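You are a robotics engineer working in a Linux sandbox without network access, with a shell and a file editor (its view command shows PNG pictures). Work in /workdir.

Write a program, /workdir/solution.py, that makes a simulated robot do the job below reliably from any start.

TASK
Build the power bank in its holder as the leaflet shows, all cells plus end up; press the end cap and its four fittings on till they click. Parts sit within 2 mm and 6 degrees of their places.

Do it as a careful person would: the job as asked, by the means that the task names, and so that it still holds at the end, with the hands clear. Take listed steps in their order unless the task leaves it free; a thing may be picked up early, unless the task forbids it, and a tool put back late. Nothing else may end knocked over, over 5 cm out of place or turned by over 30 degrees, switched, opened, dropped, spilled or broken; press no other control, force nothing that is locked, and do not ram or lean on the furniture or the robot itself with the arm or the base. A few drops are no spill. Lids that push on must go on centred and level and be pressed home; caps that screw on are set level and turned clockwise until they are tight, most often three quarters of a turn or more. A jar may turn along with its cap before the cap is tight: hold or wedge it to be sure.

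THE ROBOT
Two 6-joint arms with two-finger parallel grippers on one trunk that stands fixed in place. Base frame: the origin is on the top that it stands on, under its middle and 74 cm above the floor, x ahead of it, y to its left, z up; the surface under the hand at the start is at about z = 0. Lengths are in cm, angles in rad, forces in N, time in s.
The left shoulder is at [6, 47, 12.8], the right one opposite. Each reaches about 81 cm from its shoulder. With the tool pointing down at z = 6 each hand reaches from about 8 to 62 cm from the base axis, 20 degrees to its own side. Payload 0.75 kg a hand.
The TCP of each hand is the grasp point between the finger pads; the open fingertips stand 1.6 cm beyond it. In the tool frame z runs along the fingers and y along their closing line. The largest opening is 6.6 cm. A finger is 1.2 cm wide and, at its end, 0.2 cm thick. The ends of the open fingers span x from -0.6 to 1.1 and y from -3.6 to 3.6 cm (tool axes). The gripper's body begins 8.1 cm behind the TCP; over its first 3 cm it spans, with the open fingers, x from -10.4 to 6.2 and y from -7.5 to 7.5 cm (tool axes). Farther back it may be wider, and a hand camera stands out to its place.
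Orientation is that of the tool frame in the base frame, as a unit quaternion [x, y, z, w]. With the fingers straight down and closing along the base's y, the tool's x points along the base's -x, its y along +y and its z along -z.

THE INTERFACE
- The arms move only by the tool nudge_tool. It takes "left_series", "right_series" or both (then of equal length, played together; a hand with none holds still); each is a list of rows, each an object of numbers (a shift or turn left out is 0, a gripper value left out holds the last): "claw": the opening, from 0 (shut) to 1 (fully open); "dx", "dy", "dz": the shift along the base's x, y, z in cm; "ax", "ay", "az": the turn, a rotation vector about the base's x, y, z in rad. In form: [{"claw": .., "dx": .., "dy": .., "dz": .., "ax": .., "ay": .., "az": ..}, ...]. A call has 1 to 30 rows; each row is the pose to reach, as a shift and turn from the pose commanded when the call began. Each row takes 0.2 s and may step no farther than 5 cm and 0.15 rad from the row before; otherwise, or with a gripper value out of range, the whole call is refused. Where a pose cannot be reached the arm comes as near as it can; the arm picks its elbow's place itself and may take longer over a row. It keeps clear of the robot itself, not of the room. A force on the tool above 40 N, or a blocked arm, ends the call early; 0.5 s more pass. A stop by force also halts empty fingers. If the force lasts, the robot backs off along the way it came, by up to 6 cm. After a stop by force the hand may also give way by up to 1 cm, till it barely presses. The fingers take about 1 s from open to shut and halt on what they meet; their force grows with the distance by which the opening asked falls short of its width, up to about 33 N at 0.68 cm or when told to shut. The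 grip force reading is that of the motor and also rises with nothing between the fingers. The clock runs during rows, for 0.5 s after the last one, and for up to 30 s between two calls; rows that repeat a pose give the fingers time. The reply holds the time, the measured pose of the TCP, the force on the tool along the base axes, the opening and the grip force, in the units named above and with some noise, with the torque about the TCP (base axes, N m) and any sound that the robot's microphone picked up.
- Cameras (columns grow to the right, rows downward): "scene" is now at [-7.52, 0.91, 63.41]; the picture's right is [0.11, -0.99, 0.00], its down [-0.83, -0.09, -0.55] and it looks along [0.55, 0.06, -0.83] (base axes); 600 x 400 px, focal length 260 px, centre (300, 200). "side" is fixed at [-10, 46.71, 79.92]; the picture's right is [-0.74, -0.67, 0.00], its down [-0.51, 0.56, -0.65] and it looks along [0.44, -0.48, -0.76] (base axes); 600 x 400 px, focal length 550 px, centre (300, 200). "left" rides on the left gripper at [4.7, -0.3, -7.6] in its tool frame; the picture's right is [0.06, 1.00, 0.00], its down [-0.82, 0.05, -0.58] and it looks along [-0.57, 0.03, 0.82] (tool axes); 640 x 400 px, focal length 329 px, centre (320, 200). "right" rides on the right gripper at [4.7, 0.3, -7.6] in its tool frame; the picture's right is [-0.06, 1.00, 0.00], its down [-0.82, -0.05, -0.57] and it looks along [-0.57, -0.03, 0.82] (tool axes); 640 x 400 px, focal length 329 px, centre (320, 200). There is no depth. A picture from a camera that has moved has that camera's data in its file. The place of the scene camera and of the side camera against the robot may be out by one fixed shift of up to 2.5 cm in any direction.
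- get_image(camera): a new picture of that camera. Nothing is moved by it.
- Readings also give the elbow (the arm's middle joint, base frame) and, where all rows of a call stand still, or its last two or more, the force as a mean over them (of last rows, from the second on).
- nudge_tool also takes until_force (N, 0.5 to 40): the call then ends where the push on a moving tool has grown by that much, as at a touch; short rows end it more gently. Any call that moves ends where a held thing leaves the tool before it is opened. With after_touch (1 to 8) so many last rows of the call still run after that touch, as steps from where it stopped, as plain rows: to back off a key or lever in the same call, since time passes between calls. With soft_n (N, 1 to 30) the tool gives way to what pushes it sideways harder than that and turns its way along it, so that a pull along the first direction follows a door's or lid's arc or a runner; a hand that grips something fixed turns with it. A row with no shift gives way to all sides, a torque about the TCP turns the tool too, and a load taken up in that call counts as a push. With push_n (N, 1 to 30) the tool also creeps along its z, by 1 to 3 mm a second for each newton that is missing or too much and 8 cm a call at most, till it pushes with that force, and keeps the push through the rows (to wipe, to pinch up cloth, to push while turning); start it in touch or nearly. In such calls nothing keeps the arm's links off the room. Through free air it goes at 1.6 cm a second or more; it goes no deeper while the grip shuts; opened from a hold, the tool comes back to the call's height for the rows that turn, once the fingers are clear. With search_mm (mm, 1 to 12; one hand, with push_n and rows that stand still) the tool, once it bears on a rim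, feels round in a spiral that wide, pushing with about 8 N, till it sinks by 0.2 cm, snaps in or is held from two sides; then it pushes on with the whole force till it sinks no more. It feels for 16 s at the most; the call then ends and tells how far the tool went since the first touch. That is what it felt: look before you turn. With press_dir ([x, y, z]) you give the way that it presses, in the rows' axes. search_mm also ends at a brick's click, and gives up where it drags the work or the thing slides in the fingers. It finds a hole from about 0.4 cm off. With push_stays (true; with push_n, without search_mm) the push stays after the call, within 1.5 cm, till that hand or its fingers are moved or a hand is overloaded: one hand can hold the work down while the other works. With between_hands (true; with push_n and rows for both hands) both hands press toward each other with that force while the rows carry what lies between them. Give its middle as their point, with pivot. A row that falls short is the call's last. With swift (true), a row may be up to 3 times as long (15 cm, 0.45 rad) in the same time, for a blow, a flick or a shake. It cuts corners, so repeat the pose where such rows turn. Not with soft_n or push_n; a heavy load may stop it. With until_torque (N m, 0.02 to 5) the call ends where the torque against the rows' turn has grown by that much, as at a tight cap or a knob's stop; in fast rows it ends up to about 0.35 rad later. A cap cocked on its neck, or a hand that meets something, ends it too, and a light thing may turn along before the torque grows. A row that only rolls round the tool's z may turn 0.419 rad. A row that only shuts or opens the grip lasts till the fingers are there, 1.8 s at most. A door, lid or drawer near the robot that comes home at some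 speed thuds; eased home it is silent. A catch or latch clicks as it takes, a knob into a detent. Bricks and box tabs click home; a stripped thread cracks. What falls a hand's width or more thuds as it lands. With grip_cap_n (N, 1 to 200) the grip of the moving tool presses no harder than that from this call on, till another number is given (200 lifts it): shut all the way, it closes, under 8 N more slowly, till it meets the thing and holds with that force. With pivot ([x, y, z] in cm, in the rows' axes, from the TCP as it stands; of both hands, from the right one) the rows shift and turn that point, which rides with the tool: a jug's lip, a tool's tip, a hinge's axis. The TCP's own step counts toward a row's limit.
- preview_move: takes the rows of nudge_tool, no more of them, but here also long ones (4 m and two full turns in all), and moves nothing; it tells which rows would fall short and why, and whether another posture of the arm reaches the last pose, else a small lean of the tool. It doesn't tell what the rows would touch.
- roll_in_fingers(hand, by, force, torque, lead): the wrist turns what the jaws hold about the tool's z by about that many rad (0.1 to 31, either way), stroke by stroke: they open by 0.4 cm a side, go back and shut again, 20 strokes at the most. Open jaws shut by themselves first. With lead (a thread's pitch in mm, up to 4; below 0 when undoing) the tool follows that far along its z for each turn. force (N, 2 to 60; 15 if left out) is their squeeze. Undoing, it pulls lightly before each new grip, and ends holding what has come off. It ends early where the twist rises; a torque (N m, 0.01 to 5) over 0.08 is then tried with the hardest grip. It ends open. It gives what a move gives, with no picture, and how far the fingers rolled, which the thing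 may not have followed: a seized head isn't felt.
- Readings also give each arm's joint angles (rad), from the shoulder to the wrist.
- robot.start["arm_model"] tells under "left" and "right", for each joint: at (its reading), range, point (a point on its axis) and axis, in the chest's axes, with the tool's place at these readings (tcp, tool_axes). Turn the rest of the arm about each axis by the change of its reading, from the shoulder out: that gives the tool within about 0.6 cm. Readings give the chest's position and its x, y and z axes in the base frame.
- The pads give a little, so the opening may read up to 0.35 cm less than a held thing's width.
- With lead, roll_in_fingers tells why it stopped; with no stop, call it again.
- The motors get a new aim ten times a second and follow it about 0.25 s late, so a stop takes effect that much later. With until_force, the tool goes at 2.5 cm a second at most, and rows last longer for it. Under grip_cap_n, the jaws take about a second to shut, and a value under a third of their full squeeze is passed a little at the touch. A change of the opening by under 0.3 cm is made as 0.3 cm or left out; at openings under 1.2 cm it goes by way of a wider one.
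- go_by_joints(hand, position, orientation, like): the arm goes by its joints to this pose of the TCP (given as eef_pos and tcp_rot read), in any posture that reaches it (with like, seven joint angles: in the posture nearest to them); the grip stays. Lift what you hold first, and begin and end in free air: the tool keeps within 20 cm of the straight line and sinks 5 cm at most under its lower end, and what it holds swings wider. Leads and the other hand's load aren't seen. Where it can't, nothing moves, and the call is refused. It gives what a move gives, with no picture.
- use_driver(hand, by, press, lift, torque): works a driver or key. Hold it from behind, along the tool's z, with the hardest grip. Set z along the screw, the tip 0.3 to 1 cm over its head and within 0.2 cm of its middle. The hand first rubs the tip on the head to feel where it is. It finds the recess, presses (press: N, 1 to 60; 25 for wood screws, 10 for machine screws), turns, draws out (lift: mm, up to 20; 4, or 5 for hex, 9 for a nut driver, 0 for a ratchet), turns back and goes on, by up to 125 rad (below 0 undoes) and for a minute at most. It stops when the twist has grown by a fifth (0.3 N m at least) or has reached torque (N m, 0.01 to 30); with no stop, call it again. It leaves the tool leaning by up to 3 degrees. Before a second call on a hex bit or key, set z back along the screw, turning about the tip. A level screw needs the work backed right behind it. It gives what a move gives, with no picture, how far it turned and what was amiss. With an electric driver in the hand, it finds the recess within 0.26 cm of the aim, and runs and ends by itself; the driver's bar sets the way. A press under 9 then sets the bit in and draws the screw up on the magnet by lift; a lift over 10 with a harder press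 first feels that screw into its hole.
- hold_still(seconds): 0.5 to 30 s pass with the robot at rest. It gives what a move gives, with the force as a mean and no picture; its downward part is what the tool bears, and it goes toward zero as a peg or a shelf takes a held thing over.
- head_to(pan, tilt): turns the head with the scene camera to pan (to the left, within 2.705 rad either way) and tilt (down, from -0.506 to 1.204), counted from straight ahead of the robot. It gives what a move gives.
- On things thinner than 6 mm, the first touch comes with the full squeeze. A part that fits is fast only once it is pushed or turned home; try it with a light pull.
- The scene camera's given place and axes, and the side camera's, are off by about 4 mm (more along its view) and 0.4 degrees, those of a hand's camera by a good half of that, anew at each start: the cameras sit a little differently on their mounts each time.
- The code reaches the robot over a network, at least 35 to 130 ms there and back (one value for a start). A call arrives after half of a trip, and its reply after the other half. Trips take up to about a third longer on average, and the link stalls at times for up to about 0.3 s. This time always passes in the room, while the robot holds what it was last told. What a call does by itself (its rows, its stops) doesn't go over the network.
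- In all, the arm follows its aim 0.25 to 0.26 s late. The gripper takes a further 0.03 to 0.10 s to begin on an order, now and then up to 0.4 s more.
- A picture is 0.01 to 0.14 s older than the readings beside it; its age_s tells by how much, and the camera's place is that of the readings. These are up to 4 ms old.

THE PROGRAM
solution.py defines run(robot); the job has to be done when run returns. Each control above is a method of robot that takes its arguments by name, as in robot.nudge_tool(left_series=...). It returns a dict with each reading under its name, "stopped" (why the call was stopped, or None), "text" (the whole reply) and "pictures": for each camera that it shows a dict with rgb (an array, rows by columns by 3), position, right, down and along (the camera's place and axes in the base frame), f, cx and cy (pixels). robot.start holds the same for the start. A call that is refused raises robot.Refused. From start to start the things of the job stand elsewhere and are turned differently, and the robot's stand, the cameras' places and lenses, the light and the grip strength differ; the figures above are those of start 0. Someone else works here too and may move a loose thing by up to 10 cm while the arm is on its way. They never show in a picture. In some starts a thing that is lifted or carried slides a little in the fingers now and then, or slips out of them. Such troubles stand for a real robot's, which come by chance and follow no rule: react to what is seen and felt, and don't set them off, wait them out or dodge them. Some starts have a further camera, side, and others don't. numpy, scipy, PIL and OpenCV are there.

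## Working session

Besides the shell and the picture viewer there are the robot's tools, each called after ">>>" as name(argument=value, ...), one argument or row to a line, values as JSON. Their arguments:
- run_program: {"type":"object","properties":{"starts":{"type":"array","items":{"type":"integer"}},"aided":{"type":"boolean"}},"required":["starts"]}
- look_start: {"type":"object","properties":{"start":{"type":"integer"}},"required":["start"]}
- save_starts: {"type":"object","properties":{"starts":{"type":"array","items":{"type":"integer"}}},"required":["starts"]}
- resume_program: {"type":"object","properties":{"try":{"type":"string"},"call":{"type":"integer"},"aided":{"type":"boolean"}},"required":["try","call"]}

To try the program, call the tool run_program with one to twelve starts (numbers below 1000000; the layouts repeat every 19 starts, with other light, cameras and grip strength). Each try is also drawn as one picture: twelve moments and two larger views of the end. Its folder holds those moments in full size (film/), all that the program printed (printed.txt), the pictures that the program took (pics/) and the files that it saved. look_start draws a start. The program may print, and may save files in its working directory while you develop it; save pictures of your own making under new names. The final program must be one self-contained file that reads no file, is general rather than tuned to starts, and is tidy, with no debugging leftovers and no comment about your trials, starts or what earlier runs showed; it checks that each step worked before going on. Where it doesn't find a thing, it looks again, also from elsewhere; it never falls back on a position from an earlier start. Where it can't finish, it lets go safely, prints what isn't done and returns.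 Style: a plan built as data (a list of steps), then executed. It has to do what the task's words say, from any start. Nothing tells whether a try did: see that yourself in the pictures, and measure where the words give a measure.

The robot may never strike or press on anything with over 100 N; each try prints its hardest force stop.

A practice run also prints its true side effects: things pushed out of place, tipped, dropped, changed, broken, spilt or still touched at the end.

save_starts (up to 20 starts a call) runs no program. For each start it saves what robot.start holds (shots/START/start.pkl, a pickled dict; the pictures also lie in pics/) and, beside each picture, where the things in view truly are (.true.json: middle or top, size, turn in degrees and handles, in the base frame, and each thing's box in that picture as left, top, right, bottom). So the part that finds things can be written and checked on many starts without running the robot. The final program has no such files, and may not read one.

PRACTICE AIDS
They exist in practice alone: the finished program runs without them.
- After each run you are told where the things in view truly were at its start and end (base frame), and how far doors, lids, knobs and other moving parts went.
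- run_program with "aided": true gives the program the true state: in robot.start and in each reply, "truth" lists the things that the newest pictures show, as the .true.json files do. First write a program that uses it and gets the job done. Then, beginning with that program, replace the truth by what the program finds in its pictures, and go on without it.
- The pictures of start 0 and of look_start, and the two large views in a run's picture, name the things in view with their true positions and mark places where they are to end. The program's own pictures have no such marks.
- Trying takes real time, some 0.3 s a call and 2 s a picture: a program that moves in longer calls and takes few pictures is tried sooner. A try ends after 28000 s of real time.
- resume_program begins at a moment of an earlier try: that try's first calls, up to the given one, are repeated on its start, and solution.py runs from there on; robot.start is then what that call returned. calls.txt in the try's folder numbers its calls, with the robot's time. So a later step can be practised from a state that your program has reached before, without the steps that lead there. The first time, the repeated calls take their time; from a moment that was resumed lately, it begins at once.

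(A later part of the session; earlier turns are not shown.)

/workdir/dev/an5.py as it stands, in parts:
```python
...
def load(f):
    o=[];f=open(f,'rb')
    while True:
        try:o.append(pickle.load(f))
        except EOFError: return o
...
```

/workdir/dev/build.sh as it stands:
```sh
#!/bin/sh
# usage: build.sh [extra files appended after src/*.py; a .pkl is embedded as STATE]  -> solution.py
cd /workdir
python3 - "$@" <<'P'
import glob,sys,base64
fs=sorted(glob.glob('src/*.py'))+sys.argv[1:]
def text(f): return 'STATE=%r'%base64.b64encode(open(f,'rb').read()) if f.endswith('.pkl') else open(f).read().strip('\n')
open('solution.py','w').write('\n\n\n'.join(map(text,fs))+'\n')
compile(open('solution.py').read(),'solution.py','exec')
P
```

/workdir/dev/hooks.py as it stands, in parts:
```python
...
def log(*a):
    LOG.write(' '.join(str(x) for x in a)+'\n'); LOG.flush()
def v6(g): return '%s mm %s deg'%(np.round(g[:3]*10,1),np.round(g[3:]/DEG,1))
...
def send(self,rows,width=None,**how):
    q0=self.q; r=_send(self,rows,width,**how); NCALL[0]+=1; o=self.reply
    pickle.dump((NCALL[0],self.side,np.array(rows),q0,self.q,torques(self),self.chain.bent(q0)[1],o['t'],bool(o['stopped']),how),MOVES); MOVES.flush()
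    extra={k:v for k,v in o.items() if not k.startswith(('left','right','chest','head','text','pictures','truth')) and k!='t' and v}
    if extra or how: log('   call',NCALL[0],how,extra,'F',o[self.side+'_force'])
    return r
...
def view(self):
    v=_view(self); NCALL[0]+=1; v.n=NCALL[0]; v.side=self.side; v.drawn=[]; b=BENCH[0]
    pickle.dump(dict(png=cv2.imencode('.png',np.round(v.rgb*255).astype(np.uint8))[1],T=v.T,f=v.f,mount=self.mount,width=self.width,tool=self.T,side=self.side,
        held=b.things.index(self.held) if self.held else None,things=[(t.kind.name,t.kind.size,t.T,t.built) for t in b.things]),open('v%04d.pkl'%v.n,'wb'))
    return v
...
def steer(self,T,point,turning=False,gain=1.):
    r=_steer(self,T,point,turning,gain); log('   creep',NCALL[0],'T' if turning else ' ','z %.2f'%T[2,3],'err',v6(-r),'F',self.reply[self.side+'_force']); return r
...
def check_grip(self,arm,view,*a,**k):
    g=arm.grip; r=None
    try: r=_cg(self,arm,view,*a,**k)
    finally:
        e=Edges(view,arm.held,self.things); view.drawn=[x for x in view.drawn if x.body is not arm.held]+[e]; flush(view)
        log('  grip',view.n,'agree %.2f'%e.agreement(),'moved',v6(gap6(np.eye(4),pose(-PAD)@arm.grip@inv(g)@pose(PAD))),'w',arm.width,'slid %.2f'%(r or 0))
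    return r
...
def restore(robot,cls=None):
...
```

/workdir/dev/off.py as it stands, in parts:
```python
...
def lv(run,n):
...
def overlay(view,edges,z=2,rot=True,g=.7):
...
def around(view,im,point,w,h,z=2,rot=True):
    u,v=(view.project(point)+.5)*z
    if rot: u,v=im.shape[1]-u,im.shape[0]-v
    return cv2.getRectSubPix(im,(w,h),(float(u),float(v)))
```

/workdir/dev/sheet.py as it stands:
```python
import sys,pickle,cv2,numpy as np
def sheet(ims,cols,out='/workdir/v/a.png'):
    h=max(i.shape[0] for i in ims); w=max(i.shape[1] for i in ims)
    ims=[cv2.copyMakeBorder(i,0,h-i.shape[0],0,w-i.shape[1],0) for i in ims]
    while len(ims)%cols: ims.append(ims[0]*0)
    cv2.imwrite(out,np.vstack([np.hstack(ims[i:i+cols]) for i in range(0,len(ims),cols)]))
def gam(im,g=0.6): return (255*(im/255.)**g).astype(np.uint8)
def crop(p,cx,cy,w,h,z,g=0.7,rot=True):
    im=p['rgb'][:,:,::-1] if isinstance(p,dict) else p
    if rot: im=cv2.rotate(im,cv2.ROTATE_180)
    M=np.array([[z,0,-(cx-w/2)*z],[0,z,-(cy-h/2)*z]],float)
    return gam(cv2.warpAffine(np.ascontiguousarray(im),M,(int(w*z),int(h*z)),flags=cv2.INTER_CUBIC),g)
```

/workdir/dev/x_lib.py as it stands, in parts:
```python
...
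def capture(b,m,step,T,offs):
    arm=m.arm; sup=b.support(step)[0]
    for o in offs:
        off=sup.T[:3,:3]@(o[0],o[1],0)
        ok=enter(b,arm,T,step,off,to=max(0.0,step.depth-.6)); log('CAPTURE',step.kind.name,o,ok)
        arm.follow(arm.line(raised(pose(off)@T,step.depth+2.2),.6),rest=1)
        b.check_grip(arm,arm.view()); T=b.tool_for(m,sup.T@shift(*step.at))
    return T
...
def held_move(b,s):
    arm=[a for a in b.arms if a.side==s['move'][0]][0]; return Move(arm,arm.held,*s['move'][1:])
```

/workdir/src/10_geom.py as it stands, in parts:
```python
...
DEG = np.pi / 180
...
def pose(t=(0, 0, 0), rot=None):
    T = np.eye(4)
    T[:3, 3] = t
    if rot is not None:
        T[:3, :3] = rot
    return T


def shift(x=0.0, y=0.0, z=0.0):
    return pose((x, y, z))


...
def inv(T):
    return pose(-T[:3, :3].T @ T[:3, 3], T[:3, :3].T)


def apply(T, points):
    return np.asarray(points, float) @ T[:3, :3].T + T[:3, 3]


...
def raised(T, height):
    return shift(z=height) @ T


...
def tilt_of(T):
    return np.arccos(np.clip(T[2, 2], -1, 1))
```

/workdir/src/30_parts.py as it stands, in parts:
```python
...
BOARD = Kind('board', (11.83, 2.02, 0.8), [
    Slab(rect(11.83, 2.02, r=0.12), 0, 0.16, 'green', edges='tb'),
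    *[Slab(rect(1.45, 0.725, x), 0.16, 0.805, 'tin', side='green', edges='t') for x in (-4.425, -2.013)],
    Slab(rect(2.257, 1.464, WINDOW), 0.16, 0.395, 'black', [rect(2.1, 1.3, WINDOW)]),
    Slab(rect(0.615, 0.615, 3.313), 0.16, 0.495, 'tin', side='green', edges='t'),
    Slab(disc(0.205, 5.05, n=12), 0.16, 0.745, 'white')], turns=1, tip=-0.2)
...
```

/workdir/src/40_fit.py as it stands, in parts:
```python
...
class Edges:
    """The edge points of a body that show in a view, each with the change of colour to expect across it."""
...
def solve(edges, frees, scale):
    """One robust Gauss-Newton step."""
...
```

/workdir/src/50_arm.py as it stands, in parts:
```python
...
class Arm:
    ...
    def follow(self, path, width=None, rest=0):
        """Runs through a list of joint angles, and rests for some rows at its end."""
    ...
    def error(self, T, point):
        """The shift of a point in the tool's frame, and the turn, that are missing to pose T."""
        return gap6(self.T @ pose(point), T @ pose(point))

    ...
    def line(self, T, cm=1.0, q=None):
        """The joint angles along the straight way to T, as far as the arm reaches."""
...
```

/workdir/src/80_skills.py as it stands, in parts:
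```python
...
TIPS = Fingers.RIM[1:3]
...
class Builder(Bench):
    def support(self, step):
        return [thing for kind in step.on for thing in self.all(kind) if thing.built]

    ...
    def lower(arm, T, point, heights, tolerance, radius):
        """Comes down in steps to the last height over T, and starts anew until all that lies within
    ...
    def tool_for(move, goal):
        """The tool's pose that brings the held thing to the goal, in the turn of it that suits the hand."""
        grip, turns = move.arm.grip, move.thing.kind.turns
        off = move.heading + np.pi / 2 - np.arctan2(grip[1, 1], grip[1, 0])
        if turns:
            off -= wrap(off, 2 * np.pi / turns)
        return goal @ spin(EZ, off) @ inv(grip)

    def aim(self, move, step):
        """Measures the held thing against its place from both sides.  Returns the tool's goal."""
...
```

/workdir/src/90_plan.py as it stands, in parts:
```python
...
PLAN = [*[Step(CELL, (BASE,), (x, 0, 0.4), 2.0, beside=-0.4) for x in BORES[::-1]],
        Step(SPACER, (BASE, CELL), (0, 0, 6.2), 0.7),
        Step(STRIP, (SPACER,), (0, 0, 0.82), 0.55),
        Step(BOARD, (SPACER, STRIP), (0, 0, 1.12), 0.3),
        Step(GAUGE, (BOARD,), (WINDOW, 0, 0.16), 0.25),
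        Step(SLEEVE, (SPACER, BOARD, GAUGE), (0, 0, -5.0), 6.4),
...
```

View /workdir/v/a.png

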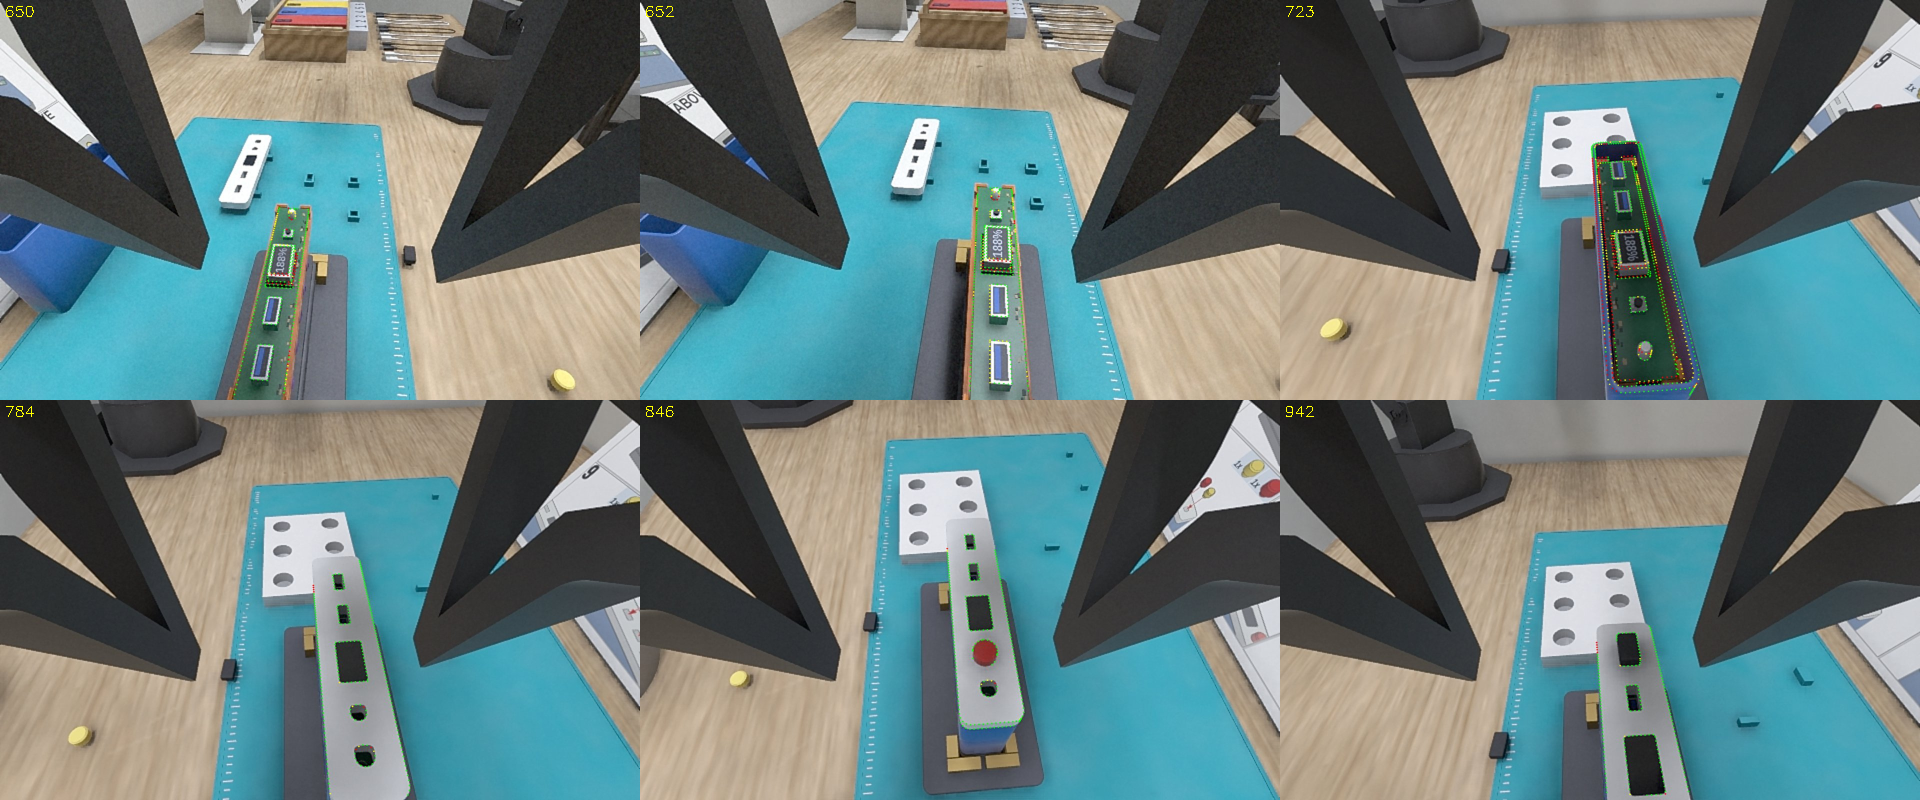

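```bash
cd /workdir && cat > dev/an11.py <<'P'
exec(open('/workdir/dev/off.py').read())
f=open(glob.glob('/workdir/runs/021*/moves.pkl')[0],'rb'); M=[]
while 1:
    try: M.append(pickle.load(f))
    except EOFError: break
for n,side,rows,q0,q,tau,J,t,st,how in M:
    if 695<=n<=717: print(n,'cmd',np.round(np.linalg.solve(J,rows[-1])*1e3,1),'went',np.round((q-q0)*1e3,1),'tau',tau)
ims=[]
for n in (617,619,650,652,669,671,721,723):
    v=lv('021',n); g=[t for t in v.things if t.kind is BOARD][0]
    im=overlay(v,[],z=6); ims.append(around(v,im,apply(g.T,(.8,0,.4)),460,560,z=6))
sheet(ims,4)
P
python3 dev/an11.py
```

```text
695 cmd [-0.6 -1.2  5.8  0.  17.   8.2] went [-2.6 -0.6  9.   5.2 12.8  9.9] tau [ 0.06  0.47 -3.18  0.17 -3.3   0.01]
696 cmd [  6.4  -0.3   9.9 -10.9 -37.1  -4.2] went [  0.6  -1.4  11.9  -7.3 -31.2  -4.3] tau [-0.48 -1.09 -6.12  0.07 -4.62  0.03]
697 cmd [  2.2  -4.6  17.9  -0.1 -13.5   1. ] went [  3.   -4.6  17.1  -2.2 -12.1   2.6] tau [-0.56 -0.84 -5.8   0.01 -4.43  0.  ]
698 cmd [ 0.9 -0.6  9.9  0.  -9.4  0. ] went [ -0.6  -2.5   8.5   1.  -10.3  -1.1] tau [-0.51 -0.88 -5.51  0.03 -4.11  0.02]
699 cmd [  1.   -1.7  16.2   0.1 -14.5  -0.3] went [  2.7   0.9  15.5  -0.9 -12.1  -0.7] tau [-0.13 -0.37 -5.45  0.13 -4.29 -0.  ]
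700 cmd [-4.8  1.5  4.2  0.8 -5.3 -5.4] went [ 0.4 -2.2  7.2 -1.  -8.9  0.1] tau [-0.18 -1.17 -6.06  0.12 -4.41  0.02]
701 cmd [ -0.3   0.7   9.5   0.2 -10.1  -1.2] went [  0.2   0.7   8.1  -0.5 -10.7  -0.2] tau [-0.28 -1.21 -5.55  0.1  -3.91  0.04]
702 cmd [-0.2 -0.5  8.7  0.2 -8.2 -0.9] went [-1.4 -0.8 10.   2.9 -7.6 -5.1] tau [ 0.42 -0.49 -5.12  0.29 -3.88  0.05]
703 cmd [ -0.1   1.5   8.6   0.2 -10.   -1.1] went [  0.5   0.9   7.1  -0.7 -10.    3. ] tau [-0.02 -0.5  -5.1   0.13 -3.84  0.02]
704 cmd [ -0.1   1.8  20.4   0.5 -22.2  -2.2] went [  0.4  -1.7  25.9  -2.3 -25.7  -0.4] tau [ 0.11 -0.58 -5.01  0.15 -3.7   0.05]
705 cmd [  4.7   3.6  17.8  -0.2 -21.7   2.9] went [ -0.6  -1.1  18.9   1.8 -20.1  -1.9] tau [-0.4  -0.47 -4.44  0.   -3.22 -0.01]
706 cmd [  0.4   5.7  21.2   0.7 -26.8  -2.1] went [  0.3  -0.5  21.9   0.7 -27.7  -1. ] tau [-0.18 -1.33 -4.86  0.07 -3.12  0.  ]
707 cmd [  0.2   4.6  21.    0.7 -25.5  -2.2] went [  0.1  -0.8  17.7  -1.4 -22.8   0.9] tau [-0.67 -1.37 -3.88 -0.13 -2.28  0.04]
708 cmd [  0.7   4.9  25.6   0.8 -30.4  -2.2] went [  0.4  -1.   29.8   0.9 -35.   -1.4] tau [-0.68 -1.45 -3.62 -0.17 -2.03  0.03]
709 cmd [  0.5   3.9  17.6   0.7 -21.5  -1.6] went [  1.8   0.3  19.8  -2.5 -21.5   1.6] tau [-0.09 -1.92 -3.68  0.06 -1.82  0.04]
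710 cmd [  0.3   4.7  10.6   0.5 -15.2  -1.2] went [ -0.4   1.4   5.5   3.3 -11.7  -1.8] tau [-0.34 -2.18 -3.03 -0.07 -1.2   0.  ]
711 cmd [ -2.1   6.   21.9   1.5 -27.6  -5. ] went [  0.9  -0.9  25.8  -1.2 -30.6  -0.1] tau [-0.33 -2.23 -2.64 -0.12 -0.87 -0.02]
712 cmd [  0.8   6.5  18.1   0.9 -24.6  -1.6] went [ -0.5   5.8  12.8   2.  -22.8  -6.4] tau [ 0.08 -3.15 -2.98  0.02 -0.57 -0.01]
713 cmd [  0.7   0.1  10.7   0.3 -10.8  -0.3] went [  1.    0.6   7.7   0.4 -14.8   1.7] tau [-0.08 -4.21 -3.81 -0.06 -0.8  -0.05]
714 cmd [ 0.   1.4  2.8  0.2 -4.2 -0.4] went [-0.5 -0.8  3.3  1.8 -5.  -1.3] tau [ 0.26 -5.84 -5.71  0.18 -1.53 -0.04]
715 cmd [ 0.   1.5  2.8  0.2 -4.2 -0.4] went [ 1.5 -0.1  0.6 -3.  -2.   2.5] tau [-0.17 -7.45 -8.02  0.16 -2.65  0.  ]
716 cmd [ 0.   1.5  2.8  0.2 -4.2 -0.4] went [-0.6 -0.7  1.8  1.7 -3.5 -1.3] tau [-0.35 -7.75 -7.2   0.1  -1.9   0.01]
717 cmd [-0.  -2.  -3.7 -0.3  5.6  0.6] went [-0.6 -0.1  0.2  2.  -0.7  1.5] tau [ 0.08 -5.72 -4.64  0.19 -1.05 -0.01]
```

View /workdir/v/a.png

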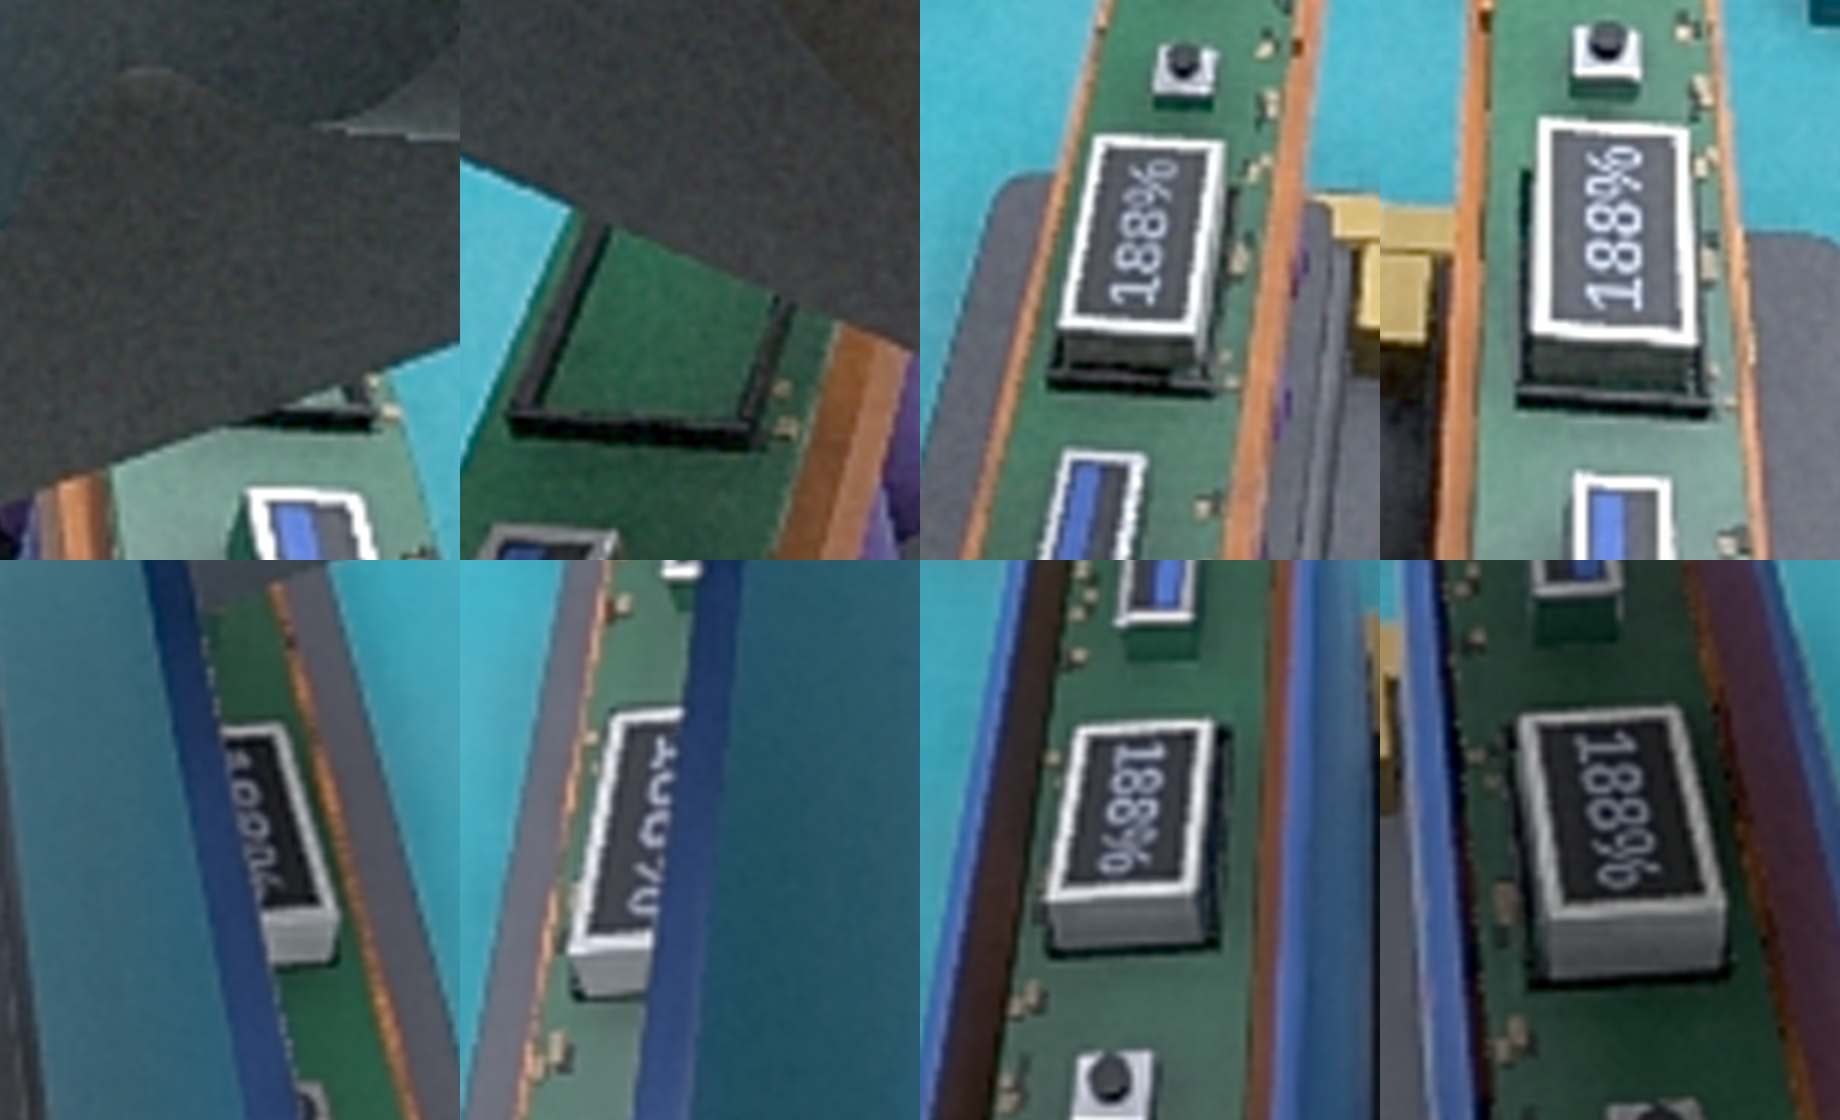

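```bash
cd /workdir && cat >> dev/x_lib.py <<'P'
def search(b,m,step,T,offs,mm=3,push=8):
    arm=m.arm; sup=b.support(step)[0]; foot=arm.grip[:3,3]; k=arm.held.kind
    for o in offs:
        off=sup.T[:3,:3]@(o[0],o[1],0); To=pose(off)@T; foot=arm.grip[:3,3]
        b.lower(arm, raised(To, step.depth), foot,(1.4, 1.0, 0.7,0.45, 0.2), 0.08,k.size[0]/2*(k.turns>0))
        arm.steer(raised(To,step.depth-.05),foot,gain=.5)
        log('SEARCH',k.name,o,'before',v6(-arm.error(T,foot)),arm.reply[arm.side+'_force']); t=arm.reply['t']
        arm.send(np.zeros((2,6)),push_n=push,search_mm=mm,press_dir=[0,0,-1])
        log('  after',v6(-arm.error(T,foot)),'dt %.1f'%(arm.reply['t']-t),[l for l in arm.reply['text'].split('\n') if not l.startswith(('left','right','chest','head','t:'))])
        if arm.reply.get('heard'): return T
        arm.slack[:]=0
        arm.follow(arm.line(raised(To,step.depth+2.2),.6),rest=1)
        b.check_grip(arm,arm.view()); T=b.tool_for(m,sup.T@shift(*step.at))
    return T
P
cat > dev/x_r.py <<'P'
def run(robot):
    b,s=restore(robot)
    try:
        m=held_move(b,s); step=PLAN[9]
        T=b.aim(m,step)
        T=search(b,m,step,T,[(.15,0),(-.15,0),(0,.15),(0,-.15),(.12,.12),(0,0)])
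        T=b.aim(m,step)
        T=search(b,m,step,T,[(.15,0),(0,-.15),(.12,.12)],mm=2,push=3)
        T=b.aim(m,step)
        T=capture(b,m,step,T,[(0,0),(.06,0),(-.06,0),(0,.06),(0,-.06)])
    except Exception:
        log(traceback.format_exc()); print('failed')
P
dev/build.sh dev/hooks.py dev/x_lib.py dev/x_r.py runs/021_start18/a9.pkl && echo ok; head -5 runs/021_start18/calls.txt | cut -c1-200; grep -n "^ *61[3-7]" runs/021_start18/calls.txt | cut -c1-160
```

```text
ok
1 0.1 s get_image
2 4.3 s nudge_tool
3 8.5 s nudge_tool
4 8.5 s get_image
5 12.0 s nudge_tool
613:613 675.0 s nudge_tool
614:614 677.0 s nudge_tool
615:615 677.1 s get_image
616:616 679.5 s nudge_tool
617:617 679.6 s get_image
```

>>> resume_program(
  try="021_start18",
  call=615,
)

```text
start 18: the program ran to its end; ended at 1036 s after 234 calls; force stops 0; side effects: pb gauge is still touched; picture: runs/022_start18/film.png
truly, at the start (base frame, cm): purple cell middle [22.5, 20.5, 3.6], turned -54.0 degrees; purple cell middle [12.7, 14.3, 3.3], turned 128.0 degrees; purple cell middle [17.1, -0.3, 3.3], turned 57.0 degrees; purple cell middle [47.6, 32.0, 3.6], turned -130.0 degrees; purple cell middle [32.0, 16.0, 3.9], turned -90.0 degrees; purple cell middle [32.0, 11.8, 3.9], turned -90.0 degrees; orange cell spacer middle [41.3, 29.6, 1.0], turned 81.0 degrees; contact strip middle [45.8, 23.5, 1.1], turned -92.0 degrees; green charge board middle [39.8, 7.5, 1.4], turned -88.0 degrees; charge gauge middle [45.8, 7.5, 1.3], turned -90.0 degrees; blue aluminium sleeve middle [49.0, -9.7, 3.8], turned 90.0 degrees; white end cap middle [37.8, -21.5, 1.5], turned -90.0 degrees; rubber port cover middle [20.9, -10.8, 0.6], turned -94.0 degrees; rubber port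 cover middle [22.1, 3.2, 0.9], turned -94.0 degrees; red power button middle [15.9, 6.9, 0.6], turned 95.0 degrees; power bank base middle [30.3, -1.5, 2.3], turned -90.0 degrees
truly, at the end (base frame, cm): purple cell middle [30.3, 1.3, 4.7], turned -63.0 degrees; purple cell middle [30.3, 3.3, 4.7], turned 117.0 degrees; purple cell middle [30.4, -6.9, 4.7], turned 64.0 degrees; purple cell middle [30.4, -4.9, 4.7], turned 179.0 degrees; purple cell middle [30.3, -2.8, 4.7], turned -117.0 degrees; purple cell middle [30.3, -0.8, 4.7], turned -117.0 degrees; orange cell spacer middle [30.3, -1.8, 8.0], turned 90.0 degrees; green charge board middle [30.3, -1.8, 8.9], turned -90.0 degrees; charge gauge middle [30.2, -2.2, 10.3], turned -91.0 degrees; blue aluminium sleeve middle [49.0, -9.7, 3.8], turned 90.0 degrees; white end cap middle [37.8, -21.5, 1.5], turned -90.0 degrees; rubber port cover middle [20.9, -10.8, 0.6], turned -94.0 degrees; rubber port cover middle [22.1, 3.2, 0.9], turned -94.0 degrees; red power button middle [15.9, 6.9, 0.6], turned 95.0 degrees; yellow torch lens middle [12.3, -1.0, 0.6], turned -127.0 degrees; power bank base middle [30.3, -1.8, 2.3], turned -90.0 degrees
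```

```bash
cd /workdir && grep -v "creep" runs/022_start18/log.txt | cut -c1-330 | head -80
```

```text
  grip 618 agree 0.97 moved [ 0.1 -0.  -0.2] mm [ 0.1  0.2 -0.2] deg w 1.06 slid 0.03
  locate 618 board agree 0.91 moved [-0.4  0.3 -0.1] mm [-0.  -0.   0.1] deg at [30.09 -1.95  8.4 ] tilt 0.0
  grip 620 agree 0.98 moved [-0.   0.1  0. ] mm [ 0.1  0.1 -0.1] deg w 1.06 slid 0.01
  locate 620 board agree 0.70 moved [0.3 0.2 0.3] mm [0.  0.  0.1] deg at [30.11 -1.93  8.44] tilt 0.0
SEARCH gauge (0.15, 0) before [-0.1 -1.1  2.5] mm [-0.1 -0.6  0.4] deg [9.3, -17.2, 6.3]
   call 636 {'push_n': 8, 'search_mm': 3, 'press_dir': [0, 0, -1]} {'the left tool went since the first touch': [-0.04, -0.01, -0.01]} F [-5.1, 14.7, 9.4]
  after [ 0.4 -2.7  2.2] mm [-2.8 -2.3  0.8] deg dt 17.5 ['the left tool went since the first touch: [-0.04, -0.01, -0.01]']
  grip 638 agree 0.94 moved [ 0.2 -0.  -0.4] mm [ 0.   0.3 -0.2] deg w 1.06 slid 0.05
SEARCH gauge (-0.15, 0) before [0.1 0.8 3. ] mm [-0.6 -0.3  0.2] deg [3.8, -6.3, 8.4]
   call 666 {'push_n': 8, 'search_mm': 3, 'press_dir': [0, 0, -1]} {'the left tool went since the first touch': [0.01, -0.01, -0.04]} F [3.0, -3.7, 16.7]
  after [ 0.7 -0.1  2.5] mm [-2.4 -1.5  0.6] deg dt 16.7 ['the left tool went since the first touch: [0.01, -0.01, -0.04]']
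  grip 668 agree 0.96 moved [-0.1  0.1  0.1] mm [ 0.1 -0.  -0.1] deg w 1.06 slid 0.02
SEARCH gauge (0, 0.15) before [2.1 0.1 3. ] mm [-0.3 -0.7 -0. ] deg [8.2, -15.4, 7.3]
   call 682 {'push_n': 8, 'search_mm': 3, 'press_dir': [0, 0, -1]} {'the left tool went since the first touch': [0.15, -0.2, -0.01]} F [5.2, -8.4, 16.8]
  after [ 4.7 -3.3  2.6] mm [-3.  -2.3  0. ] deg dt 17.3 ['the left tool went since the first touch: [0.15, -0.2, -0.01]']
  grip 684 agree 0.89 moved [ 0.  -0.  -0.1] mm [ 0.   0.2 -0.1] deg w 1.06 slid 0.01
SEARCH gauge (0, -0.15) before [-1.5 -0.4  2.9] mm [-0.5 -0.1  0. ] deg [5.6, -15.2, 8.2]
   call 691 {'push_n': 8, 'search_mm': 3, 'press_dir': [0, 0, -1]} {'the left tool went since the first touch': [-0.05, 0.02, -0.12]} F [-5.1, 6.7, 14.2]
  after [-1.6 -1.4  1.9] mm [-3.2 -0.8  0. ] deg dt 17.3 ['the left tool went since the first touch: [-0.05, 0.02, -0.12]']
  grip 693 agree 0.99 moved [-0.2  0.1 -0.3] mm [ 0.1  3.7 -0.1] deg w 1.1 slid 0.10
SEARCH gauge (0.12, 0.12) before [ 0.5 -1.6  3.6] mm [-0.8 -0.8  0.1] deg [7.7, -15.3, 6.1]
   call 714 {'push_n': 8, 'search_mm': 3, 'press_dir': [0, 0, -1]} {'the left tool went since the first touch': [0.05, -0.16, -0.16]} F [-0.9, 5.1, 15.8]
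  after [ 2.  -4.8  2. ] mm [-3.6 -2.2  1.6] deg dt 17.4 ['the left tool went since the first touch: [0.05, -0.16, -0.16]']
  grip 716 agree 1.00 moved [-0.1  0.  -0.4] mm [0.  2.2 0. ] deg w 1.06 slid 0.08
SEARCH gauge (0, 0) before [ 1.  -0.9  4.2] mm [-1.1 -0.6  0.3] deg [5.7, -9.1, 3.1]
   call 730 {'push_n': 8, 'search_mm': 3, 'press_dir': [0, 0, -1]} {'the left tool went since the first touch': [-0.01, -0.19, -0.17]} F [-5.0, 8.8, 9.3]
  after [ 1.8 -4.6  2.3] mm [-3.7 -1.6 -0.4] deg dt 17.4 ['the left tool went since the first touch: [-0.01, -0.19, -0.17]']
  grip 732 agree 1.00 moved [ 0.   0.  -0.3] mm [-0.   1.7  0.1] deg w 1.06 slid 0.06
  grip 734 agree 0.99 moved [-0. -0.  0.] mm [-0.   0.   0.1] deg w 1.06 slid 0.01
  locate 734 board agree 0.81 moved [-0.  -0.8 -0.4] mm [-0.  -0.   0.1] deg at [30.11 -2.02  8.4 ] tilt 0.0
  grip 736 agree 0.95 moved [ 0.1  0.  -0.2] mm [-0.   0.1  0.1] deg w 1.06 slid 0.02
  locate 736 board agree 0.91 moved [0.4 0.3 0.5] mm [ 0.   0.  -0.2] deg at [30.15 -1.99  8.44] tilt 0.0
SEARCH gauge (0.15, 0) before [ 1.3 -3.5  4.5] mm [-0.1  0.1  0.3] deg [4.2, -6.1, 9.5]
   call 745 {'push_n': 3, 'search_mm': 2, 'press_dir': [0, 0, -1]} {'the left tool went since the first touch': [0.02, -0.02, -0.22]} F [2.5, 0.1, 8.8]
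  after [ 1.9 -4.2  2.2] mm [-1.6 -0.4  0.7] deg dt 16.8 ['the left tool went since the first touch: [0.02, -0.02, -0.22]']
  grip 747 agree 0.98 moved [-0.1  0.   0.1] mm [0.  0.2 0. ] deg w 1.06 slid 0.01
SEARCH gauge (0, -0.15) before [-1.2 -2.1  4.6] mm [-1.1 -0.4  0.3] deg [5.9, -8.9, 12.7]
   call 761 {'push_n': 3, 'search_mm': 2, 'press_dir': [0, 0, -1]} {'the left tool went since the first touch': [0.18, -0.11, -0.18]} F [-5.7, 5.9, 11.0]
  after [ 0.8 -3.1  2.6] mm [-1.7 -0.7  0.2] deg dt 16.7 ['the left tool went since the first touch: [0.18, -0.11, -0.18]']
  grip 763 agree 0.97 moved [-0.  -0.1 -0.2] mm [ 0.   1.1 -0.1] deg w 1.06 slid 0.04
SEARCH gauge (0.12, 0.12) before [ 2.5 -2.2  2.5] mm [-0.6 -0.4 -0.2] deg [5.2, -8.1, 12.0]
   call 770 {'push_n': 3, 'search_mm': 2, 'press_dir': [0, 0, -1]} {'the left tool went since the first touch': [-0.05, 0.15, -0.02]} F [-4.5, 5.5, 10.1]
  after [ 2.4 -1.2  2.5] mm [-1.1 -0.8  0.2] deg dt 16.8 ['the left tool went since the first touch: [-0.05, 0.15, -0.02]']
  grip 772 agree 0.95 moved [ 0. -0. -0.] mm [ 0.   0.2 -0. ] deg w 1.06 slid 0.01
  grip 774 agree 0.99 moved [ 0.1  0.  -0.1] mm [ 0. -0. -0.] deg w 1.06 slid 0.01
  locate 774 board agree 0.85 moved [-0.5 -1.1 -0.9] mm [-0.  -0.  -0.6] deg at [30.1  -2.09  8.35] tilt 0.0
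  grip 776 agree 1.00 moved [-0.  0.  0.] mm [ 0. -0.  0.] deg w 1.06 slid 0.00
  locate 776 board agree 0.90 moved [0.6 0.7 1. ] mm [-0.   0.  -0.2] deg at [30.16 -2.02  8.45] tilt 0.0
  BLOCKED at 0.46 off [0. 0. 0.] err0 [0.3 0.4 4.5] mm [-0.3 -0.6  0.6] deg F 10.9
CAPTURE gauge (0, 0) False
  grip 800 agree 0.97 moved [ 0.1 -0.1 -0.1] mm [-0.   0.1 -0. ] deg w 1.06 slid 0.02
  BLOCKED at 0.47 off [-0.   -0.06  0.  ] err0 [-0.2 -0.1  4.8] mm [ 0.4  0.2 -0.1] deg F 15.1
CAPTURE gauge (0.06, 0) False
  grip 809 agree 1.00 moved [ 0.1  0.1 -0.1] mm [0. 0. 0.] deg w 1.06 slid 0.01
  IN off [ 0.    0.06 -0.  ] err0 [0.3 0.4 2.8] mm [-0.2  0.1  0.4] deg now [ 0.9 -0.1  2.6] mm [-0.9 -0.2  0.7] deg
CAPTURE gauge (-0.06, 0) True
  grip 818 agree 0.98 moved [-0.1  0.1  0.1] mm [ 0. -0.  0.] deg w 1.06 slid 0.02
  BLOCKED at 0.26 off [ 0.06 -0.   -0.  ] err0 [0.2 0.6 4. ] mm [-0.5 -0.2  0.2] deg F 9.8
CAPTURE gauge (0, 0.06) False
  grip 834 agree 0.99 moved [ 0.1 -0.  -0.2] mm [-0.   0.1 -0. ] deg w 1.06 slid 0.02
  BLOCKED at 0.48 off [-0.06  0.    0.  ] err0 [ 0.5 -0.3  5.7] mm [-0.1 -0.2  0.1] deg F 12.8
CAPTURE gauge (0, -0.06) False
  grip 849 agree 0.99 moved [ 0. -0. -0.] mm [-0.   0.1 -0. ] deg w 1.06 slid 0.01
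```

```bash
cd /workdir && awk '/^STEP 6/,/^STEP 9/' runs/021_start18/log.txt | grep "STEP\|probe\|IN off" | cut -c1-150; cat > dev/an11.py <<'P'
exec(open('/workdir/dev/off.py').read())
ims=[]
for r,n in (('021',615),('021',617),('022',638),('022',693),('022',732),('022',776),('022',800),('022',849)):
    v=lv(r,n); g=v.held; G=inv(g.T)@v.tool
    print(n,'tips in part',apply(G,TIPS),'lean',180-tilt_of(G)/DEG)
    im=overlay(v,[Edges(v,g,v.things)],z=4); ims.append(around(v,im,g.middle,460,460,z=4))
sheet(ims,4)
P
python3 dev/an11.py
```

```text
STEP 6 spacer 466 left [41.3  29.6   0.32] gap 1.4 lean 6 time 0 cpu 0
  IN off (0, 0, 0) err0 [ 0.   0.2 10.2] mm [-0.4 -0.   0.2] deg now [ 0.3  0.1 -0.7] mm [-0.6 -0.1  0.4] deg
   probe 503 [0.3 0.1 0.3] mm [-0.8 -0.1  0.5] deg F [4.7, -7.4, 10.3] w 2.32
   probe 504 [ 0.4 -0.2  0.3] mm [-0.9 -0.2  0.5] deg F [7.0, -14.2, 13.4] w 2.32
   probe 505 [ 0.5 -0.4  0.3] mm [-1.  -0.2  0.5] deg F [6.0, -14.1, 13.5] w 2.32
STEP 7 contact strip 512 left [45.8  23.5   0.96] gap 1.4 lean 6 time 39 cpu 3
  IN off (0, 0, 0) err0 [-0.2 -0.1  8.4] mm [0.1 0.2 0.5] deg now [ 0.8 -1.2  1.2] mm [-0.3  0.1  0.5] deg
   probe 555 [ 0.7 -1.2  2.1] mm [-0.4 -0.   0.5] deg F [7.9, -16.2, 12.3] w 0.99
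   probe 556 [ 0.7 -1.2  2.1] mm [-0.6 -0.   0.5] deg F [7.6, -14.7, 14.0] w 0.99
   probe 557 [ 0.8 -1.3  2.1] mm [-0.7 -0.1  0.6] deg F [8.6, -14.7, 15.2] w 0.99
STEP 8 board 564 left [39.8  7.5  1. ] gap 1.4 lean 6 time 85 cpu 4
  IN off (0, 0, 0) err0 [-0.1 -0.1  5.6] mm [-0.3  0.3 -0.2] deg now [0.4 0.1 0.7] mm [-0.2  0.3  0. ] deg
   probe 592 [ 0.4 -0.4 -0.1] mm [-0.3  0.3  0. ] deg F [1.4, -4.0, 4.7] w 1.86
   probe 593 [ 0.5 -0.6 -0.5] mm [-0.3  0.3  0. ] deg F [-3.3, 5.6, 5.4] w 1.86
   probe 594 [ 0.7 -0.9 -0.6] mm [-0.3  0.3  0. ] deg F [-2.7, 4.5, 6.3] w 1.86
STEP 9 gauge 601 left [45.8  7.5  1. ] gap 1.4 lean 12 time 120 cpu 6
615 tips in part [[-0.4  -0.01  0.03]
 [ 0.63  0.01  0.25]] lean 12.216392375891616
617 tips in part [[-0.43  0.   -0.  ]
 [ 0.59  0.02  0.23]] lean 12.752121871110688
638 tips in part [[-0.41  0.   -0.02]
 [ 0.61  0.01  0.21]] lean 13.035266211865007
693 tips in part [[-0.39  0.01 -0.06]
 [ 0.63  0.01  0.19]] lean 13.535462821379213
732 tips in part [[-0.34  0.   -0.17]
 [ 0.65 -0.    0.18]] lean 19.434102973454173
776 tips in part [[-0.28  0.   -0.25]
 [ 0.68  0.    0.16]] lean 22.77102951850651
800 tips in part [[-0.29  0.   -0.25]
 [ 0.68  0.    0.16]] lean 22.737228434052412
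849 tips in part [[-0.26  0.   -0.26]
 [ 0.7   0.    0.15]] lean 22.975609228717104
```

```bash
cd /workdir && cat > dev/an12.py <<'P'
exec(open('/workdir/dev/off.py').read())
def moves(run):
    f=open(glob.glob('/workdir/runs/%s*/moves.pkl'%run)[0],'rb'); M=[]
    while 1:
        try: M.append(pickle.load(f))
        except EOFError: return M
if __name__=='__main__':
  for n,side,rows,q0,q,tau,J,t,st,how in moves('021'):
    if not rows.any() or 609<=n<=614: print(n,side,'cmd',v6(rows[-1]),'went',np.round((q-q0)*1e3,1),v6(J@(q-q0)))
P
python3 dev/an12.py; sed -n '/^STEP 9/,/grip 615/p' runs/021_start18/log.txt | cut -c1-170
```

```text
478 left cmd [0. 0. 0.] mm [0. 0. 0.] deg went [ 0.6  1.7 -0.6  3.4 -2.1  1.3] [ 0.1 -0.9 -0.5] mm [-0.2  0.   0.2] deg
507 left cmd [0. 0. 0.] mm [0. 0. 0.] deg went [-0.1  0.7  0.   0.7  1.2 -0.2] [-0.2  0.2 -0.4] mm [ 0.1  0.1 -0. ] deg
524 left cmd [0. 0. 0.] mm [0. 0. 0.] deg went [ 0.1  2.2  4.6  0.1 -6.8  4. ] [-0.4  0.2 -2.2] mm [0.  0.  0.3] deg
559 left cmd [0. 0. 0.] mm [0. 0. 0.] deg went [-0.1 -1.3  1.8 -1.4 -4.4  1.6] [ 0.5 -0.3  0.2] mm [-0.2 -0.2  0.1] deg
576 left cmd [0. 0. 0.] mm [0. 0. 0.] deg went [ 1.  -0.6  5.4 -0.5 -6.9  6.8] [-0.5 -0.1 -1.2] mm [-0.1 -0.1  0.3] deg
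596 left cmd [0. 0. 0.] mm [0. 0. 0.] deg went [-0.7  4.8  3.8  2.  -3.  -1. ] [-0.2  0.4 -3.8] mm [0.2 0.2 0. ] deg
609 left cmd [-0.2  1.9 -7.2] mm [0.3 0.4 0.4] deg went [ -3.8   8.   10.    4.9 -11.4  -4. ] [ 0.3  1.5 -7.3] mm [0.1 0.4 0.2] deg
610 left cmd [-1.1 -0.2 -6.9] mm [0. 0. 0.] deg went [ -0.4   4.5  15.    0.6 -19.7   2.9] [-0.1  0.6 -6.8] mm [0.  0.  0.4] deg
611 left cmd [-1.3 -1.2 -5.6] mm [0. 0. 0.] deg went [  0.1   5.1   8.9   0.5 -14.    1.2] [-0.   0.1 -5.3] mm [0.  0.  0.2] deg
612 left cmd [-0.2 -0.2 -4.8] mm [0. 0. 0.] deg went [ 1.   5.   6.5  0.3 -9.6 -0.2] [-0.6 -0.1 -4.6] mm [0.1 0.1 0. ] deg
613 left cmd [0. 0. 0.] mm [0. 0. 0.] deg went [ 0.2  3.7  1.5  4.2 -3.1  1.1] [-0.7 -0.5 -2.4] mm [-0.1  0.3  0.1] deg
614 left cmd [ 2.7 -0.9 59. ] mm [-0.7 -1.3 -0.2] deg went [  2.  -22.3 -71.1 -10.3 116.3  15.4] [-1.3  0.  31.7] mm [ 1.   0.9 -0.5] deg
647 left cmd [0. 0. 0.] mm [0. 0. 0.] deg went [-0.6  5.8 -1.4  1.2  6.  -0.9] [-0.4  0.9 -3. ] mm [ 0.5  0.3 -0. ] deg
665 right cmd [0. 0. 0.] mm [0. 0. 0.] deg went [ 0.3  1.1 -2.1 -0.4  2.9  3.4] [-0.2  0.  -0. ] mm [-0.1  0.1 -0.1] deg
718 right cmd [0. 0. 0.] mm [0. 0. 0.] deg went [ 0.1  7.   3.  -3.7 -0.6 -3. ] [-0.  -1.2 -4.7] mm [-0.6  0.1  0.2] deg
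735 right cmd [0. 0. 0.] mm [0. 0. 0.] deg went [-5.1  1.6  0.1  7.5 -0.3 -9.4] [ 0.6 -0.7 -0.6] mm [0.2 0.2 0. ] deg
779 right cmd [0. 0. 0.] mm [0. 0. 0.] deg went [ 0.2 32.8  0.8 -3.1 -7.8  1.9] [  0.9   0.5 -17.3] mm [-1.4  0.6 -0.1] deg
796 right cmd [0. 0. 0.] mm [0. 0. 0.] deg went [ -0.3   0.    4.5   0.9  -3.  -10.3] [-0.1 -0.6 -1.3] mm [-0.1  0.1  0.6] deg
841 right cmd [0. 0. 0.] mm [0. 0. 0.] deg went [-3.6  0.4 -1.  -3.6 -4.7  1.3] [ 2.7 -0.2  0.1] mm [ 0.2 -0.3 -0.2] deg
858 right cmd [0. 0. 0.] mm [0. 0. 0.] deg went [ 0.3  1.1  3.8 -0.1 -4.8  0.5] [-0.2 -0.4 -1.5] mm [-0. -0. -0.] deg
889 right cmd [0. 0. 0.] mm [0. 0. 0.] deg went [ 0.3  1.  -1.2 -2.   0.8  2.1] [ 0.3 -0.  -0.1] mm [-0.1 -0.1 -0.1] deg
906 right cmd [0. 0. 0.] mm [0. 0. 0.] deg went [ 0.2  0.8  2.9  3.  -4.4 -0.7] [-0.5 -0.1 -0.9] mm [ 0.1  0.1 -0.1] deg
937 right cmd [0. 0. 0.] mm [0. 0. 0.] deg went [ 0.5 -0.3  0.9 -1.3 -4.5  0.5] [0.3 0.6 0. ] mm [ 0.2 -0.2 -0. ] deg
STEP 9 gauge 601 left [45.8  7.5  1. ] gap 1.4 lean 12 time 120 cpu 6
  locate 603 gauge agree 0.97 moved [-0.9 -4.7 -0. ] mm [ 0.   0.  -0.1] deg at [45.71  7.03  1.  ] tilt 0.0
  locate 605 gauge agree 0.96 moved [-0.3  0.5  0.4] mm [ 0.  -0.  -0.3] deg at [45.68  7.08  1.04] tilt 0.0
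  locate 608 gauge agree 1.00 moved [-0.1  0.6  0.1] mm [ 0.2  0.  -0.1] deg at [45.67  7.14  1.05] tilt 0.2
   creep 609 T z 4.62 err [ 0.5 -0.4 -0.1] mm [-0.2  0.1  0.1] deg F [2.5, -3.0, 5.1]
   creep 610   z 3.92 err [0.3 0.2 0.1] mm [-0.2  0.1  0.5] deg F [3.1, -3.0, 6.2]
   creep 611   z 3.37 err [0.3 0.3 0.3] mm [-0.2  0.1  0.7] deg F [4.1, -3.1, 5.9]
   creep 612   z 2.92 err [-0.4  0.2  0.2] mm [-0.1  0.2  0.7] deg F [4.4, -2.9, 5.8]
  grip 615 agree 0.96 moved [-0.4 -0.1 -0.2] mm [ 0.1  0.5 -0.3] deg w 1.06 slid 0.06
```

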